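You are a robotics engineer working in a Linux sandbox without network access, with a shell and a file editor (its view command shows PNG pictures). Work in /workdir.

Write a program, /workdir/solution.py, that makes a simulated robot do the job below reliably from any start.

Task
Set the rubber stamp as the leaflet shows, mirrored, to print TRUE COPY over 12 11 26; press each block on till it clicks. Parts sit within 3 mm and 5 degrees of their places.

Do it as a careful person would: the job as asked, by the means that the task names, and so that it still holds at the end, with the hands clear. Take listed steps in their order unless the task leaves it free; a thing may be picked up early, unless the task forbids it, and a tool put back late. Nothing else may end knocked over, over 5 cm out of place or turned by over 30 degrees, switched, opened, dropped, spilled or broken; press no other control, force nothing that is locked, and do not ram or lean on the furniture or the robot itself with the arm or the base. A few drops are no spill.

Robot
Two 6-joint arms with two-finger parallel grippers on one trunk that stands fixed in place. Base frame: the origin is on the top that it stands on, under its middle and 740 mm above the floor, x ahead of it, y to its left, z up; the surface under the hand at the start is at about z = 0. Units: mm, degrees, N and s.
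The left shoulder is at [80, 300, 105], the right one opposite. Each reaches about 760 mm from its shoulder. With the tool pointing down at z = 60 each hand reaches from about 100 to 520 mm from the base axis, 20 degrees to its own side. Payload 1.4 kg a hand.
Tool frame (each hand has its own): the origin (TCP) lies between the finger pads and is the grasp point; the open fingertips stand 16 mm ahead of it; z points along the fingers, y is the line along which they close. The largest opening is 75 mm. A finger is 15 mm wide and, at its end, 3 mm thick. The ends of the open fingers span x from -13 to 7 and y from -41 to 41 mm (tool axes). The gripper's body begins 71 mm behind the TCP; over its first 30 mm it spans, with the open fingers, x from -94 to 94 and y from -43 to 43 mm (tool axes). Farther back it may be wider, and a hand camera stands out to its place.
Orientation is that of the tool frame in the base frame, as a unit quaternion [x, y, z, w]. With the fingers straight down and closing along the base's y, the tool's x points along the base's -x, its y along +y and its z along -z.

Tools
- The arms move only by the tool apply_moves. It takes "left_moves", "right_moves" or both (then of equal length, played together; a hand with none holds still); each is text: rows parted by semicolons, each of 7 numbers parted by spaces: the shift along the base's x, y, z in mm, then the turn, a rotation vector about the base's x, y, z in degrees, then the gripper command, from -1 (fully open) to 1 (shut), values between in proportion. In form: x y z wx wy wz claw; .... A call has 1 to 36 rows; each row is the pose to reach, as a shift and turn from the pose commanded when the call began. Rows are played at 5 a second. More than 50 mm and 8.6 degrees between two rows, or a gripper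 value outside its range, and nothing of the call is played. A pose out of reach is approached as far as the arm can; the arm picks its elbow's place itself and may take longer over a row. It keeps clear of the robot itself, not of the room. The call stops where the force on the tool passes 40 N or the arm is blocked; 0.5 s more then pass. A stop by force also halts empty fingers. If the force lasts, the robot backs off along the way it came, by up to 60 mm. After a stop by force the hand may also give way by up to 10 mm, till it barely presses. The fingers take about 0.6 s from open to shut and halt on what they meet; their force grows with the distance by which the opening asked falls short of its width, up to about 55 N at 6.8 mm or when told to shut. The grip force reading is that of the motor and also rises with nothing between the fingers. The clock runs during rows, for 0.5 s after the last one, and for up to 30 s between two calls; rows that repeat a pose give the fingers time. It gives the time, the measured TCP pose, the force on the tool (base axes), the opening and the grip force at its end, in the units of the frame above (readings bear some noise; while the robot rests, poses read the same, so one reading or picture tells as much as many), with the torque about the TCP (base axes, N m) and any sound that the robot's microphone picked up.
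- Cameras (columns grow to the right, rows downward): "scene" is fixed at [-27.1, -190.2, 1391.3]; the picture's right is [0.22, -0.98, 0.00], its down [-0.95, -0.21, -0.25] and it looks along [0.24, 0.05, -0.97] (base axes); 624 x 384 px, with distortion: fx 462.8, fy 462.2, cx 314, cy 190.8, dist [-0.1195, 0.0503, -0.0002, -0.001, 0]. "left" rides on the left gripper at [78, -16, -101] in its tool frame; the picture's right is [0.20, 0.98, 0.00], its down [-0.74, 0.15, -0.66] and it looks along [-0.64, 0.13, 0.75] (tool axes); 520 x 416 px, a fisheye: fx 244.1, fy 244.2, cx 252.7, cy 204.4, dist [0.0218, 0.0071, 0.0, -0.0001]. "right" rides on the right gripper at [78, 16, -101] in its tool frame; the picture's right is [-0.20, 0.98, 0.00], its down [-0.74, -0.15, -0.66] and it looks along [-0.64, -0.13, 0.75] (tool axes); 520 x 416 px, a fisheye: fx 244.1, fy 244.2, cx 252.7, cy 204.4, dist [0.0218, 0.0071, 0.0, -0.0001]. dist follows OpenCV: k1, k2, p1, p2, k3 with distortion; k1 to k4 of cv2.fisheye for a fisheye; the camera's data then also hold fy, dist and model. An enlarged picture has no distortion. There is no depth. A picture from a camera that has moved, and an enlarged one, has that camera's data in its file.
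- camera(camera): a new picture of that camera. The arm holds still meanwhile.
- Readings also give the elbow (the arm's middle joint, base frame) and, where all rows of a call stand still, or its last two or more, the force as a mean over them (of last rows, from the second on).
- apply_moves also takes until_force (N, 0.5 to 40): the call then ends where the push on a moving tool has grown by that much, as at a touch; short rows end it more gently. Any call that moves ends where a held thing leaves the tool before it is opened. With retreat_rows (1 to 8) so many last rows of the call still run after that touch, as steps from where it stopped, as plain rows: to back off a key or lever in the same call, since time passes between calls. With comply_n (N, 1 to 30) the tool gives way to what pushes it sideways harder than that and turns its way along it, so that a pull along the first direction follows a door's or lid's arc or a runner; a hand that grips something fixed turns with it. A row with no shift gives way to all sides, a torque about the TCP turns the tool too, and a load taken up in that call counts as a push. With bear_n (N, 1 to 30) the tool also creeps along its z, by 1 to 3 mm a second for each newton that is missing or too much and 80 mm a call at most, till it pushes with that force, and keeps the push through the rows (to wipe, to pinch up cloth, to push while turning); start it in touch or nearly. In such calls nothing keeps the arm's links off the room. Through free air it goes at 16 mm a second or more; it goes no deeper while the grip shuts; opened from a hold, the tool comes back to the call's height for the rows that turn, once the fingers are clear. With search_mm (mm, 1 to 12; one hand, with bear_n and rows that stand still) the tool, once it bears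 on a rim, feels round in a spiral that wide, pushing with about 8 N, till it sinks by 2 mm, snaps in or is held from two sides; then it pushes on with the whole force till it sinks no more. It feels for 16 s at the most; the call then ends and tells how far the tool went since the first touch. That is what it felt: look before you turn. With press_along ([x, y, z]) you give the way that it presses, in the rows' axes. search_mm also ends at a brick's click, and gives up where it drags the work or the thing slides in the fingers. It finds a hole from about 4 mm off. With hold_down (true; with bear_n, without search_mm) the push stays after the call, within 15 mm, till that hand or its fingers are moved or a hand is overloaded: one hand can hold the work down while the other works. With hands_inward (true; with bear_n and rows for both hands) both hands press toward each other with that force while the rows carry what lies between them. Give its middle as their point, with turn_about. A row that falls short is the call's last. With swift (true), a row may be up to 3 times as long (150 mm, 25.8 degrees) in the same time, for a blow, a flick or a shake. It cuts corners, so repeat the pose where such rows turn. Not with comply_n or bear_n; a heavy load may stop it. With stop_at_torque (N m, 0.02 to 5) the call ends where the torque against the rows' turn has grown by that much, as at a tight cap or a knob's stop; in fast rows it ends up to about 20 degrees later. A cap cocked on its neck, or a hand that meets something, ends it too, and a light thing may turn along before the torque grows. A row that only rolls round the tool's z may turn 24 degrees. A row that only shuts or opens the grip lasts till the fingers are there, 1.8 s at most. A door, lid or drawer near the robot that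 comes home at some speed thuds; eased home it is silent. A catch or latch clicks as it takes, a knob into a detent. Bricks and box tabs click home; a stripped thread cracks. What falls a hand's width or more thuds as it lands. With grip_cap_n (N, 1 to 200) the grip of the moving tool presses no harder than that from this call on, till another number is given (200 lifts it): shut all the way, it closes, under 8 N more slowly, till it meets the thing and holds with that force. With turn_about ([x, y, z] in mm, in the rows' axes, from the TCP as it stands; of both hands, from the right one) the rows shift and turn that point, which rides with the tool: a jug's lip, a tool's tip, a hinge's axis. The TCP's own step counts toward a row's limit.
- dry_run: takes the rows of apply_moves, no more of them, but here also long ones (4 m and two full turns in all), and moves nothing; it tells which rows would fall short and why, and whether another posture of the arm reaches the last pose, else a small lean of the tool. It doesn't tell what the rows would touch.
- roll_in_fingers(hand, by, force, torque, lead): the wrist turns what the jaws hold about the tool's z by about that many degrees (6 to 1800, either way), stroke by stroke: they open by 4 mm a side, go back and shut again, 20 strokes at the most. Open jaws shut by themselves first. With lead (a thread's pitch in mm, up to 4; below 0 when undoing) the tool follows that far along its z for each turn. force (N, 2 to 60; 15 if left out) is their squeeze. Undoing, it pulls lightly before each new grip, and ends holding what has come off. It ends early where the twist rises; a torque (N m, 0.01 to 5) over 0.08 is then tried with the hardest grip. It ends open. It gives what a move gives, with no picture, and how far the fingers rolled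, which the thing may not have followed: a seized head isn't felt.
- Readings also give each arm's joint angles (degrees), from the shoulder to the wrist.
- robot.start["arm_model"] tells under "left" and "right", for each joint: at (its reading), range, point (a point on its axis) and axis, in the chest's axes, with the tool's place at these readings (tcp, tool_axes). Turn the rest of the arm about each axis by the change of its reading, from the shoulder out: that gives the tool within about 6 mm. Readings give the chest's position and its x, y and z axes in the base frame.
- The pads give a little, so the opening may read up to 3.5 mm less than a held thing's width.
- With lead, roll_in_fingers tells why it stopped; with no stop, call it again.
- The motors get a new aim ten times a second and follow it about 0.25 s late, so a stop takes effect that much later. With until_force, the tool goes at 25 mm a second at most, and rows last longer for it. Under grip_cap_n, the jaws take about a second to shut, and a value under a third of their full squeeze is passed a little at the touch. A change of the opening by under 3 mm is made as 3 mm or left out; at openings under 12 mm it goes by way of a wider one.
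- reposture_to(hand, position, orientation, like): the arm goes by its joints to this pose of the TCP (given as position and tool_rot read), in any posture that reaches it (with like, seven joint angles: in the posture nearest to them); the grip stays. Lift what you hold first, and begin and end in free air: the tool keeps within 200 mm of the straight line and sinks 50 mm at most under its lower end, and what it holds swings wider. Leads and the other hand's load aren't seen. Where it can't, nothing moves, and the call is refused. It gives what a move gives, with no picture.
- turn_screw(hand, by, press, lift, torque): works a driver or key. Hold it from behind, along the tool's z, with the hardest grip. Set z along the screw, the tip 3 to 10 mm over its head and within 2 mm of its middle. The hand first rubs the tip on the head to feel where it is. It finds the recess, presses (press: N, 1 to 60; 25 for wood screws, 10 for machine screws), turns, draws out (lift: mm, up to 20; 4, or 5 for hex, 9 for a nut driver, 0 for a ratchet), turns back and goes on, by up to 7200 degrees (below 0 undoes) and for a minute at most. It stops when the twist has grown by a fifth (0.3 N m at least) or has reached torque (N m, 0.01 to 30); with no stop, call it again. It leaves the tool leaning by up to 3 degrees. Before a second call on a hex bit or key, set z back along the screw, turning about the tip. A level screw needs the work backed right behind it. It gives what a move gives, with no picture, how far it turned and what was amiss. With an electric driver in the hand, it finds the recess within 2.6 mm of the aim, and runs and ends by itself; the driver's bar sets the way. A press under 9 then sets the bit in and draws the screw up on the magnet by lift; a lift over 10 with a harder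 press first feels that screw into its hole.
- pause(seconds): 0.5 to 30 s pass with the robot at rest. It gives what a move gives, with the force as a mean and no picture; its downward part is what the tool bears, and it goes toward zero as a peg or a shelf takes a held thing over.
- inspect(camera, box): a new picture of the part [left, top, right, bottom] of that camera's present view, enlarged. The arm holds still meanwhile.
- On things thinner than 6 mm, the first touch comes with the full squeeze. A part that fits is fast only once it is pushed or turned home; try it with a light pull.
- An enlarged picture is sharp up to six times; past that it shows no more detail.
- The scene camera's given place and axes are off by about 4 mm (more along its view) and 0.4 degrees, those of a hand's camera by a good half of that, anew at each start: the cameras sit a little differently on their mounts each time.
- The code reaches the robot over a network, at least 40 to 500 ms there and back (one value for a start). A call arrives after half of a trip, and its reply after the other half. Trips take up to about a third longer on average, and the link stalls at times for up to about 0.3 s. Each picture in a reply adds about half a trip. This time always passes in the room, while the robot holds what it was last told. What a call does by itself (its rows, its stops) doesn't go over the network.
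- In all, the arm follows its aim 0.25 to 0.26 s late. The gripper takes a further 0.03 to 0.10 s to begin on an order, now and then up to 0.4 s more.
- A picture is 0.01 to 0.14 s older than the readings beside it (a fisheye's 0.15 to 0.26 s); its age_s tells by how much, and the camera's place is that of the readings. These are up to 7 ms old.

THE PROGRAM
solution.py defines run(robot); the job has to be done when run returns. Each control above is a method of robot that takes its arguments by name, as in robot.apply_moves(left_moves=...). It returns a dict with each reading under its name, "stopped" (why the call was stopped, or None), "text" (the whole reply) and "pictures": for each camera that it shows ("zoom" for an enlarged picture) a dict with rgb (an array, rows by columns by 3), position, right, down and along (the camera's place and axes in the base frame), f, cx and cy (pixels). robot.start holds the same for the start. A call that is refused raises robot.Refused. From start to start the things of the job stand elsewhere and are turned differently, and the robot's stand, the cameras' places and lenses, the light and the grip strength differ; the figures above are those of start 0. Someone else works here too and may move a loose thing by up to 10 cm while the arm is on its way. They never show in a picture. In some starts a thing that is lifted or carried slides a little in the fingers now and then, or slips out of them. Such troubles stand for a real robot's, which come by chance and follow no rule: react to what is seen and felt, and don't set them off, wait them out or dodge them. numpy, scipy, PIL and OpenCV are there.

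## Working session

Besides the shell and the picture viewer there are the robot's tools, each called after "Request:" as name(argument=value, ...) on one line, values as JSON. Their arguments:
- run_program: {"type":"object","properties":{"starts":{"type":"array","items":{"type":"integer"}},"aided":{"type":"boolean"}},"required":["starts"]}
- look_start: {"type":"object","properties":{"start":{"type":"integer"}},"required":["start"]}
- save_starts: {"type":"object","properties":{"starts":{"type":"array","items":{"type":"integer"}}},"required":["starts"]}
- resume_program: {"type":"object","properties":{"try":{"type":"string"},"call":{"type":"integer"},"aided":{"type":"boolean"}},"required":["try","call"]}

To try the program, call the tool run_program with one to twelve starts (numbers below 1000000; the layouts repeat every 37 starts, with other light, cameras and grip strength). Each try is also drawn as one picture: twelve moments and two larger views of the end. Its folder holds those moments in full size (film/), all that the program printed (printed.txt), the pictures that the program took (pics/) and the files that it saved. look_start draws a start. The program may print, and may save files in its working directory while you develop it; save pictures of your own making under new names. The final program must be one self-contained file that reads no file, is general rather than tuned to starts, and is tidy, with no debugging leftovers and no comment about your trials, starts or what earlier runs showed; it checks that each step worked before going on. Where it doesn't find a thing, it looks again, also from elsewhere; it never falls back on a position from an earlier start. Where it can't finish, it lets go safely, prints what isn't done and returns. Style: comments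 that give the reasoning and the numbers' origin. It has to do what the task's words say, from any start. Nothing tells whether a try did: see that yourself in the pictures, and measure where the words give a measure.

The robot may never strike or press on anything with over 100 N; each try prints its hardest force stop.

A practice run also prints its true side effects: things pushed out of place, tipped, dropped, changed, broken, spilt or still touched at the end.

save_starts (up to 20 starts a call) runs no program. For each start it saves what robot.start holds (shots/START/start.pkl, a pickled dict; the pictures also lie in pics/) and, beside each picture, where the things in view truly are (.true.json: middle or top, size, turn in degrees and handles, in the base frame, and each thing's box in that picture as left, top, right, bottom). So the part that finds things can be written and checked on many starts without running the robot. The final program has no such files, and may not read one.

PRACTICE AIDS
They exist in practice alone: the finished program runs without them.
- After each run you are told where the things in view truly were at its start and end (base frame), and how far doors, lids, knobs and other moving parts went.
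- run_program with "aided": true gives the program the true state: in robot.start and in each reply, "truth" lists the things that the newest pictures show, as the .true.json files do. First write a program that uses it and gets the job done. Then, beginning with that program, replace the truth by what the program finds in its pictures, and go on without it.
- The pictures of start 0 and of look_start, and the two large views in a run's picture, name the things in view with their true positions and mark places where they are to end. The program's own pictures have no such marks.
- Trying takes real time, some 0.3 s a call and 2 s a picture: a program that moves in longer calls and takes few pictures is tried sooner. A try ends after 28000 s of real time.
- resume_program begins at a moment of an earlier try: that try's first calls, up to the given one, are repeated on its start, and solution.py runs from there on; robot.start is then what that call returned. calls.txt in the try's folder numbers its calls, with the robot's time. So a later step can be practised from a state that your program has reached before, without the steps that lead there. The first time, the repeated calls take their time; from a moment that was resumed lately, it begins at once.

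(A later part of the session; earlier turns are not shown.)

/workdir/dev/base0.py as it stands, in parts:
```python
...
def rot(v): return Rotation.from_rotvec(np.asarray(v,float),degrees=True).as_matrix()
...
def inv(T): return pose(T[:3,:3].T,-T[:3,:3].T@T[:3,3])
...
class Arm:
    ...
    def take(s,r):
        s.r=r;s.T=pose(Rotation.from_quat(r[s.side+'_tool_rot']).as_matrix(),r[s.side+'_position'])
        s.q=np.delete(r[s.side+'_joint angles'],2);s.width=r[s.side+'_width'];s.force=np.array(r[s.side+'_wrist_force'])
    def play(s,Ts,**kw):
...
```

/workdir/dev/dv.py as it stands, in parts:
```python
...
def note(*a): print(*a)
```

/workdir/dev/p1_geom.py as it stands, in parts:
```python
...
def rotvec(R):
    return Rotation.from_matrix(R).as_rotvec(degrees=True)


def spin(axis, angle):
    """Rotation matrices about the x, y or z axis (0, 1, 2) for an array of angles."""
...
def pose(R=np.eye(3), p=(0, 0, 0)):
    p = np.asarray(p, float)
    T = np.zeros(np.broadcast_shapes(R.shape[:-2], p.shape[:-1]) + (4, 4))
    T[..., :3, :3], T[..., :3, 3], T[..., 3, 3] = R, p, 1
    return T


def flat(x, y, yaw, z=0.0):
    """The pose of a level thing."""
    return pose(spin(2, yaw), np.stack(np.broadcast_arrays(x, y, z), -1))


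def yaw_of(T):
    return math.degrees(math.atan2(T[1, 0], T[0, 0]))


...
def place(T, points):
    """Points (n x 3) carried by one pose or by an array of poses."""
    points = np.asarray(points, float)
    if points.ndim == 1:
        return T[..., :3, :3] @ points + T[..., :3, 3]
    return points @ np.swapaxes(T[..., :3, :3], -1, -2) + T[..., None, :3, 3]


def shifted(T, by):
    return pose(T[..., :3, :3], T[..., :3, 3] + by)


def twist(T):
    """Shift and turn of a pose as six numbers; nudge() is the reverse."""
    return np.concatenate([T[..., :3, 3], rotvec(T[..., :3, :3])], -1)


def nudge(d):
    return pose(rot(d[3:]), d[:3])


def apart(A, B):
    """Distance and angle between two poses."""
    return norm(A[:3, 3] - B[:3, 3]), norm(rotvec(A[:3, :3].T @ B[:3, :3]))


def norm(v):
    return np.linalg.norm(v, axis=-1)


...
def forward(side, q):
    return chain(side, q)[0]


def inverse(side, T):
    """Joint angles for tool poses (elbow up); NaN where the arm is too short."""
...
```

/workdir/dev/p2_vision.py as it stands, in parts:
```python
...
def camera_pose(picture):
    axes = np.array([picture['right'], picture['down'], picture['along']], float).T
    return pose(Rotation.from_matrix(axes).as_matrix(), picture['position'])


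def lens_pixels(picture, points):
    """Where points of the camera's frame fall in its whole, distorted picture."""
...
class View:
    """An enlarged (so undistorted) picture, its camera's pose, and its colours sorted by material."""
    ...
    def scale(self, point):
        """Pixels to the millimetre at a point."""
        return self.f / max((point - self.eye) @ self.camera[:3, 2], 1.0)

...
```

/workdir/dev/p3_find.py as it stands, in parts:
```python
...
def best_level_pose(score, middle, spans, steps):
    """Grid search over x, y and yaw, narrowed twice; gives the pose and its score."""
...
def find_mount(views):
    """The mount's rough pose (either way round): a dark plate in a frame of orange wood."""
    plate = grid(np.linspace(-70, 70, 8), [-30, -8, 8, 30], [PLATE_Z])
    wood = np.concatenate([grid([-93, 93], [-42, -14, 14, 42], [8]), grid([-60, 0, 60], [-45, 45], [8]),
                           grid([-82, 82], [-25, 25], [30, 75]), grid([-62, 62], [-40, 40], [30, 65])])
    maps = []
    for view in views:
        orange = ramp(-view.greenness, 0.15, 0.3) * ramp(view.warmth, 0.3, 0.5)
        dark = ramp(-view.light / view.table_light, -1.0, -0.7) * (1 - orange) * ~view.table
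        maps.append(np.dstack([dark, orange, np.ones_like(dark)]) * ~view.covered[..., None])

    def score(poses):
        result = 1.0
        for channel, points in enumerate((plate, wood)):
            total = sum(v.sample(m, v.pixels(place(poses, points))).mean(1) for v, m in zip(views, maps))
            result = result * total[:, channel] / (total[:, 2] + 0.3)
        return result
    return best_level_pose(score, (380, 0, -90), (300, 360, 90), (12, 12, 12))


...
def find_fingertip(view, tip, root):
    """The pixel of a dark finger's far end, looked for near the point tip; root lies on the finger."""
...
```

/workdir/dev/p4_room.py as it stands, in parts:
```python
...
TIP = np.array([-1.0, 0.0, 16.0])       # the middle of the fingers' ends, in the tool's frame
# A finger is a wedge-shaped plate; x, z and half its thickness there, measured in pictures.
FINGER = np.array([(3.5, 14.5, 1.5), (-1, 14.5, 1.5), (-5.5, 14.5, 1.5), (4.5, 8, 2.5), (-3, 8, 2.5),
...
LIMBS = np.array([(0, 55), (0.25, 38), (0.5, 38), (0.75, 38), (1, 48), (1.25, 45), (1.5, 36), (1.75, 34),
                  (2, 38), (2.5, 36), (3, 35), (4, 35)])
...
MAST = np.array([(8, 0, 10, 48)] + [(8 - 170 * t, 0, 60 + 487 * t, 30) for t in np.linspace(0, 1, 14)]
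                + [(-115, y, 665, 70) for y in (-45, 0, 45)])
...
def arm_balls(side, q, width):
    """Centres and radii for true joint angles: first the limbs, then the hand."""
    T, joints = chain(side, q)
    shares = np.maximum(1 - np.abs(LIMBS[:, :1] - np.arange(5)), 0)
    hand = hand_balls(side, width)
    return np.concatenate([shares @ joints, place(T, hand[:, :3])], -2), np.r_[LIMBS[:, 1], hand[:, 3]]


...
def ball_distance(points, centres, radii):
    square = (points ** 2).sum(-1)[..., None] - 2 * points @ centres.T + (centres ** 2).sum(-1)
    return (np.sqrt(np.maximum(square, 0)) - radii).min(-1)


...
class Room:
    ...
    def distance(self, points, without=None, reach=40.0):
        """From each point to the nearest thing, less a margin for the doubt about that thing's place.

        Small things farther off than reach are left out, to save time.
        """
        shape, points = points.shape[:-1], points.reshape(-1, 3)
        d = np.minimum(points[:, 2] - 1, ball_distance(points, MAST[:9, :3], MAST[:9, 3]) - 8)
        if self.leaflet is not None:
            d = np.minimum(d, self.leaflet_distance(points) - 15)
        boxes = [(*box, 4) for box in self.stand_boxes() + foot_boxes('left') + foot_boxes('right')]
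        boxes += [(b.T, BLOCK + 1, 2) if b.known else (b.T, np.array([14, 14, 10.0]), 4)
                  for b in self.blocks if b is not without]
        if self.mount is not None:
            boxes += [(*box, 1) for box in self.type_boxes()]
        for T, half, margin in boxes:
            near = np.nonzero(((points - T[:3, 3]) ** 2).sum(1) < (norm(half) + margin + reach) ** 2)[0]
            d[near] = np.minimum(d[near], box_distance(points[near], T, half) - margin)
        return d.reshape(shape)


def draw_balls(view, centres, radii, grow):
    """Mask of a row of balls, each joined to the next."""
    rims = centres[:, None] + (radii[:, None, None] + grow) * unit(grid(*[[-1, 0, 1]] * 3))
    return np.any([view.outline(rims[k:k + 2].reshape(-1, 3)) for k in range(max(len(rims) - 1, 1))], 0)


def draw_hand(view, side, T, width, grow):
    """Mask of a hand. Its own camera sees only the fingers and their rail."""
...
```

View /tmp/m.png

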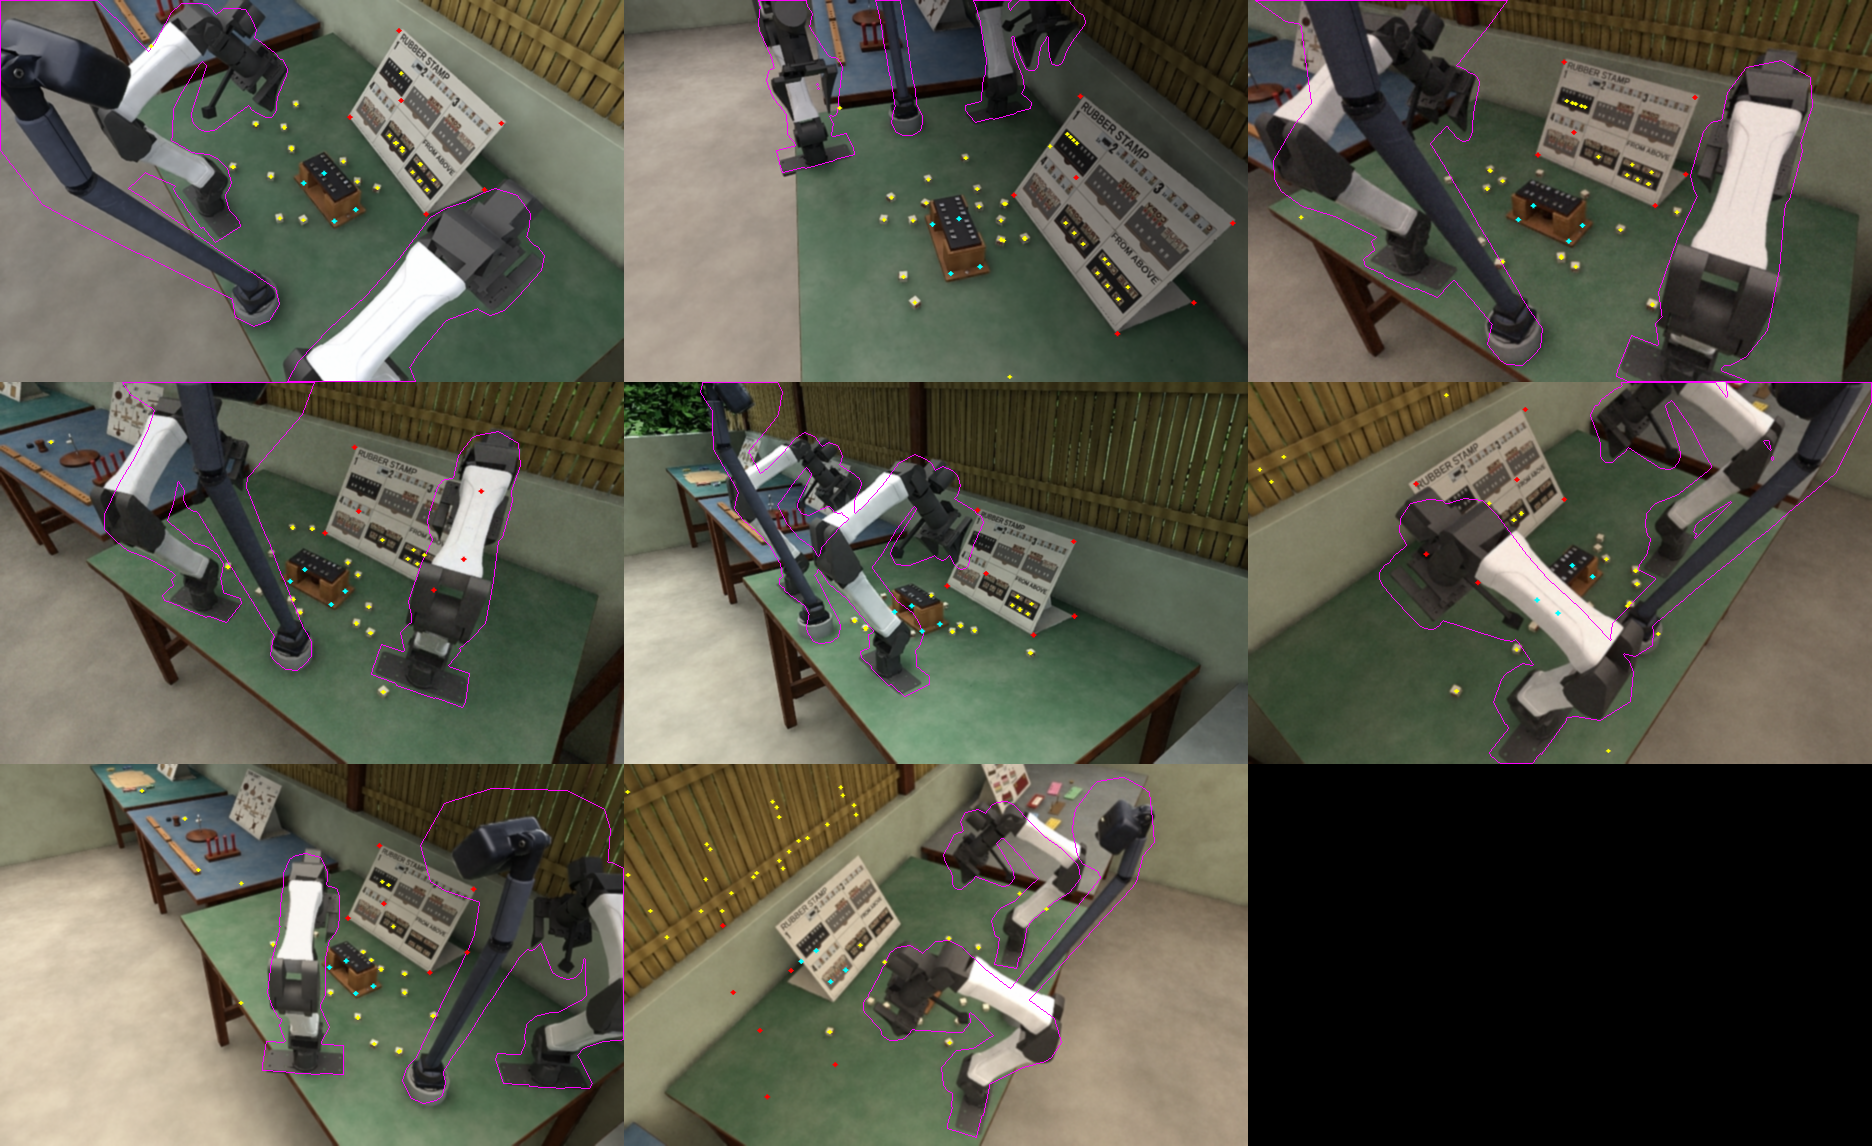

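```bash
cd /workdir/dev; python3 - <<'EOF'
s=open('p4_room.py').read()
s=s.replace("ball_distance(points, MAST[:9, :3], MAST[:9, 3]) - 8)","ball_distance(points, MAST[:, :3], MAST[:, 3]) - 8)")
open('p4_room.py','w').write(s)
s=open('p3_find.py').read()
s=s.replace('''    return best_level_pose(score, (380, 0, -90), (300, 360, 90), (12, 12, 12))
''','''    foot, best = best_level_pose(score, (380, 0, -90), (300, 360, 90), (12, 12, 12))
    return shifted(foot, PLATE_Z * UP), best
''')
open('p3_find.py','w').write(s)
EOF
cat > p5_arm.py <<'EOF'
# ------------------------------------------------------------------------------------------------
# Calibration
# ------------------------------------------------------------------------------------------------

class Trouble(Exception):
    """A step did not work out; the message says which."""


class Calibration:
    """A Kalman filter for what separates the readings from the truth.

    For each arm: six joint offsets, the sag of joints 2 to 5 for 300 mm of lever, and the shift and
    turn of the camera on its mount. Last come the mount's x, y and yaw, which tie the arms together.
    """
    ARM = [1, 1.5, 1.5, 3, 3, 3] + [1.2] * 4 + [2.2, 2.2, 3.5, 0.3, 0.3, 0.3]
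    FIRST = {'right': 0, 'left': len(ARM)}

    def __init__(self):
        self.x = np.zeros(2 * len(self.ARM) + 3)
        self.P = np.diag(np.square(self.ARM + self.ARM + [40, 40, 10.0]))

    def guess_mount(self, T):
        self.x[-3:] = T[0, 3], T[1, 3], yaw_of(T)
        self.P[-3:] = self.P[:, -3:] = 0
        self.P[-3:, -3:] = np.diag(np.square([40, 40, 10.0]))

    def mount(self):
        return flat(*self.x[-3:], PLATE_Z)

    def camera_error(self, side):
        return nudge(self.x[self.FIRST[side]:][10:16])

    def joint_error(self, side, q):
        """True less read joint angles. The levers are the level reach of what each joint bears."""
        x = self.x[self.FIRST[side]:]
        q2, q3, q4, q5 = np.moveaxis(np.radians(q[..., 1:5]), -1, 0)
        forearm = FOREARM * np.cos(q2 + q3 - math.radians(ELBOW_ZERO))
        hand = (WRIST_DROP + 70 * np.sin(q5)) * np.sin(q2 + q3 + q4)
        levers = [UPPER_ARM * np.sin(q2) + (2 * forearm + hand) / 3, forearm + hand / 2, hand, 70 * np.cos(q5)]
        return x[:6] + np.r_[0, x[6:10], 0] * np.stack([0 * hand, *levers, 0 * hand], -1) / 300

    def learn(self, side, miss, covariance):
        """Changes the estimate so that miss() comes near zero. An unlikely measurement is left out."""
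        first = self.FIRST[side]
        self.P[first:first + 6, first:first + 6] += np.eye(6) * 0.03 ** 2   # lets it follow the posture
        before = self.x.copy()
        for _ in range(3):
            r = miss()
            J = np.zeros((len(r), len(self.x)))
            for k in [*range(first, first + len(self.ARM)), -3, -2, -1]:
                self.x[k] += 0.01
                J[:, k] = (miss() - r) / 0.01
                self.x[k] -= 0.01
            weight = np.linalg.inv(J @ self.P @ J.T + covariance)
            surprise = r + J @ (before - self.x)
            self.x = before - self.P @ J.T @ weight @ surprise
        note('   learn', side, surprise, round(surprise @ weight @ surprise, 1)) #dev
        if surprise @ weight @ surprise > 25 + 2 * len(r):
            self.x = before
            return False
        self.P = self.P - self.P @ J.T @ weight @ J @ self.P
        self.P = (self.P + self.P.T) / 2
        return True


# ------------------------------------------------------------------------------------------------
# One arm with its camera. All poses and joint angles here are true ones unless they are named read.
# ------------------------------------------------------------------------------------------------

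WIDE_OPEN = 75.0
REST = np.array([0, -30, 95, 80, 90, 0.0])      # drawn back over its own foot, the hand 270 mm up
GRIP_FORCE = 35.0


def hand(tip, heading, lean):
    """Tool poses with the fingers' ends at tip and the camera on the side of heading.

    A positive lean lowers the camera, a negative one the far end of the fingers' rail.
    """
    R = spin(2, heading) @ spin(1, lean) @ np.diag([1.0, -1.0, -1.0])
    return pose(R, tip - R @ TIP)


class Arm:
    def __init__(self, robot, side, calibration, room):
        self.robot, self.side, self.calibration, self.room = robot, side, calibration, room
        self.other = None
        self.opening = WIDE_OPEN        # as ordered
        self.load = None                # the block in the fingers
        self.held = None                # its pose in the camera's frame
        self.lens = robot.start['pictures'][side]
        self.take(robot.start)
        self.given_eye = inv(self.read) @ camera_pose(self.lens)

    def take(self, reply):
        side = self.side
        self.read = pose(Rotation.from_quat(reply[side + '_tool_rot']).as_matrix(), reply[side + '_position'])
        # The angles come rounded to 0.1 degrees; the pose gives them more finely.
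        rounded, fine = np.delete(reply[side + '_joint angles'], 2), inverse(side, self.read)
        self.read_q = fine if np.abs(fine - rounded).max() < 0.5 else rounded
        self.width = reply[side + '_width']
        self.force = np.array(reply[side + '_wrist_force'])

    @property
    def q(self):
        return self.read_q + self.calibration.joint_error(self.side, self.read_q)

    @property
    def T(self):
        return forward(self.side, self.q)

    @property
    def eye(self):
        return self.given_eye @ self.calibration.camera_error(self.side)

    @property
    def grip(self):
        """The tool's pose in the frame of the held block."""
        return inv(self.eye @ self.held)

    def as_read(self, q):
        return q - self.calibration.joint_error(self.side, q - self.calibration.joint_error(self.side, q))

    def joint_room(self, q):
        return np.minimum(joint_room(q), joint_room(self.as_read(q)))

    def clearance(self, q, width, without=None, loaded=False):
        """The least distance of arm, hand and load from everything else, for rows of joint angles."""
        centres, radii = arm_balls(self.side, q, width)
        if loaded:
            centres = np.concatenate([centres, place(forward(self.side, q), TIP + 2 * UP)[:, None]], 1)
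            radii = np.r_[radii, 12.0]
        # The first two balls sit on the arm's own foot; from the tenth on they can fold against it.
        d = np.minimum(self.room.distance(centres[:, 2:], without, 75),
                       ball_distance(centres[:, 2:], *arm_balls(self.other.side, self.other.q, self.other.width)) - 20)
        own = (norm(centres[:, 9:, None] - centres[:, None, :4]) - radii[:4]).min(-1) - 5
        return np.minimum((d - radii[2:]).min(1), (own - radii[9:]).min(1))

    # Moving

    def play(self, poses, **options):
        """One call through these poses as read. The command keeps the lead that it has over the reading."""
        claw = 1 - 2 * self.opening / WIDE_OPEN
        rows = [[*(T[:3, 3] - self.read[:3, 3]), *rotvec(T[:3, :3] @ self.read[:3, :3].T), claw] for T in poses]
        text = '; '.join(' '.join(f'{value:.3f}' for value in row) for row in rows)
        reply = self.robot.apply_moves(**{self.side + '_moves': text}, **options)
        self.take(reply)
        note('   play', self.side, len(rows), options, 'off', twist(poses[-1] @ inv(shifted(self.read, 0)))[3:], poses[-1][:3, 3] - self.read[:3, 3], 'F', self.force, 'w', self.width, reply['stopped'] or '') #dev
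        return reply

    def follow(self, path, steps):
        """Plays a finely spaced path of joint angles, with rows so many mm apart at each of its points."""
        poses = forward(self.side, self.as_read(path))
        shifts = norm(np.diff(poses[:, :3, 3], axis=0))
        turns = norm(rotvec(poses[1:, :3, :3] @ np.swapaxes(poses[:-1, :3, :3], 1, 2)))
        effort = np.maximum.reduce([shifts / steps[1:], turns / 6.5, np.abs(np.diff(path, axis=0)).max(1) / 7])
        done = np.r_[0, np.cumsum(effort + 1e-9)]
        marks = np.linspace(0, done[-1], int(done[-1]) + 2)[1:]
        rows = forward(self.side, self.as_read(np.stack([np.interp(marks, done, joint) for joint in path.T], 1)))
        for part in np.array_split(rows, len(rows) // 34 + 1):
            # The last row is given twice, so that the arm is at rest before any picture is exposed.
            stopped = self.play([*part, part[-1]])['stopped']
            if stopped:
                raise Trouble(f'the {self.side} arm stopped: {stopped}')
            if apart(self.read, part[-1])[0] > 25:
                raise Trouble(f'the {self.side} arm fell short of its aim')

    def slide(self, *goals, step=12.0):
        """Straight lines through the given poses."""
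        poses, start = [self.T], self.T
        for goal in goals:
            turn = rotvec(goal[:3, :3] @ start[:3, :3].T)
            shares = np.linspace(0, 1, int(norm(goal[:3, 3] - start[:3, 3]) / 4 + norm(turn)) + 2)[1:, None]
            poses += list(pose(rot(shares * turn) @ start[:3, :3], start[:3, 3] + shares * (goal - start)[:3, 3]))
            start = goal
        path = inverse(self.side, np.array(poses))
        if self.joint_room(path[-1]) < 0 or np.isnan(path).any():
            raise Trouble(f'a pose is out of the {self.side} arm\'s reach')
        self.follow(path, np.full(len(path), step))

    def settle(self, goal, within, tries=3):
        """Friction leaves the joints short of their command; this orders what is missing again."""
        for _ in range(tries):
            distance, angle = apart(self.T @ pose(p=TIP), goal @ pose(p=TIP))
            if distance < within and angle < 1.5:
                break
            self.slide(goal)

    def route(self, goal, without=None):
        """A clear way to these joint angles, as low as may be, and the clearance along it."""
        def raised(q, height):
            lifted = inverse(self.side, shifted(forward(self.side, q), height * UP))
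            # Where the wrist cannot keep the hand's lean, the shoulder swings the whole arm up.
            return lifted if self.joint_room(lifted) > 4 else q - [0, height / 6, 0, 0, 0, 0]

        start, width = self.q, max(self.width, self.opening)
        ways = [[raised(start, a), raised(goal, b)] for a, b in sorted(
            itertools.product((0, 30, 70, 120, 180), repeat=2), key=lambda pair: sum(pair) + abs(pair[0] - pair[1]) / 4)]
        for a, b, back in itertools.product((40, 120), (40, 120), (REST, REST + [0, 20, 0, 0, 0, 0])):
            ways.append([raised(start, a), np.r_[start[0], back[1:]], np.r_[goal[0], back[1:]], raised(goal, b)])
        chance = np.random.default_rng(0)
        for _ in range(80):
            ways.append([raised(start, 40), (start + goal) / 4 + REST / 2 + chance.normal(0, 20, 6), raised(goal, 40)])
        for vias in ways:
            corners = np.array([start, *vias, goal])
            if self.joint_room(corners[1:-1]).min() < min(3, self.joint_room(corners[[0, -1]]).min()):
                continue
            path = np.concatenate([np.linspace(a, b, int(np.abs(b - a).max() / 1.5) + 2)
                                   for a, b in zip(corners, corners[1:])])
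            room = self.clearance(path, width, without, self.load is not None)
            gone = np.r_[0, np.cumsum(norm(np.diff(forward(self.side, path)[:, :3, 3], axis=0)))]
            # 12 mm cover the lag of a moving arm; near its ends the way may be as tight as they are.
            need = np.minimum(12, np.minimum(room[0] + 0.1 * gone, room[-1] + 0.1 * (gone[-1] - gone)) - 1.5)
            if (room >= need).all():
                return path, np.clip(np.minimum(10 + room, 12 + 0.6 * np.minimum(gone, gone[-1] - gone)), 12, 38)
        raise Trouble(f'no clear way for the {self.side} arm')

    def travel(self, goal, opening=None, without=None):
        if np.abs(self.other.q - REST).max() > 12 and np.abs(goal - REST).max() > 12:
            self.other.travel(REST)
        if opening is not None:
            self.opening = opening
        self.follow(*self.route(goal, without))

    def fingers(self, opening):
        self.opening = opening
        self.play([self.read] * 3, grip_cap_n=GRIP_FORCE)

    # Seeing

    def picture(self, box):
        reply = self.robot.inspect(camera=self.side, box=[int(round(edge)) for edge in box])
        picture = reply['pictures']['zoom']
        view = View(picture, np.eye(4))
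        view.in_eye = inv(self.read @ self.given_eye) @ camera_pose(picture)
        view.camera = self.T @ self.eye @ view.in_eye
        self.cover(view, 1 + 2 * math.sqrt(np.diag(self.calibration.P)[Calibration.FIRST[self.side] + 10]))
        return view

    def cover(self, view, grow):
        """Marks the robot in a view of this arm's camera."""
        centres, radii = arm_balls(self.other.side, self.other.q, WIDE_OPEN)
        view.covered = (draw_hand(view, self.side, self.T, self.width, grow)
                        | draw_balls(view, centres[:len(LIMBS)], radii[:len(LIMBS)], 10)
                        | draw_hand(view, self.other.side, self.other.T, self.other.width, 15))

    def zoom(self, points):
        """An enlarged picture that takes in these points."""
        pixels = lens_pixels(self.lens, place(inv(self.T @ self.eye), points))
        size = np.array(self.lens['rgb'].shape[1::-1])
        half = np.clip(np.ptp(pixels, axis=0).max() / 2 + 4, 44, 160)       # 44: enlarged six times
        middle = np.clip((pixels.min(0) + pixels.max(0)) / 2, half, size - half)
        return self.picture([*(middle - half), *(middle + half)])

    def learn(self, view, fit, miss, rows):
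        """Lets a fit correct the calibration and the view; gives the fit's corrected pose."""
        seen = view.in_eye @ inv(view.camera) @ fit.T
        # The model of the joints leaves about 0.8 mm and 0.3 degrees unexplained.
        covariance = fit.covariance + np.diag(np.square([0.8, 0.8, 0.8, 0.3, 0.3, 0.3]))
        agreed = self.calibration.learn(self.side, lambda: miss(self.T @ self.eye @ seen), covariance[np.ix_(rows, rows)])
        view.camera = self.T @ self.eye @ view.in_eye
        self.room.mount = self.calibration.mount()
        return self.T @ self.eye @ seen, agreed

    def learn_mount(self, view, fit):
        return self.learn(view, fit, lambda T: twist(inv(self.calibration.mount()) @ T), range(6))

    def learn_table(self, view, fit):
        """A block that lies on the table tells the camera's height and lean."""
        up = np.abs(fit.T[2, :3]).argmax()
        i, j = (up + 1) % 3, (up + 2) % 3
        sense = np.sign(fit.T[2, up])

        def miss(T):
            return sense * np.array([T[2, 3] - BLOCK[up], math.degrees(T[2, j]), -math.degrees(T[2, i])])
        return self.learn(view, fit, miss, [up, 3 + i, 3 + j])[0]

    def learn_fingertips(self):
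        """The open fingers' ends tell where the camera sits on the hand. Gives how many were found."""
        tips = np.array([(3.9, sense * (self.width / 2 + 1.2), 16.4) for sense in (1, -1)])
        view = self.zoom(place(self.T, (tips[:, None] + 12 * CORNERS).reshape(-1, 3)))
        found = 0
        for tip in tips:
            pixel = find_fingertip(view, place(self.T, tip), place(self.T, tip * [1, 1.04, 0]))
            if pixel is not None:
                def miss():
                    view.camera = self.eye @ view.in_eye
                    return (view.pixels(tip) - pixel) / view.scale(tip)
                found += self.calibration.learn(self.side, miss, np.eye(2) * 0.4 ** 2)
                view.camera = self.T @ self.eye @ view.in_eye
        return found
EOF
```

```text
(no output)
```

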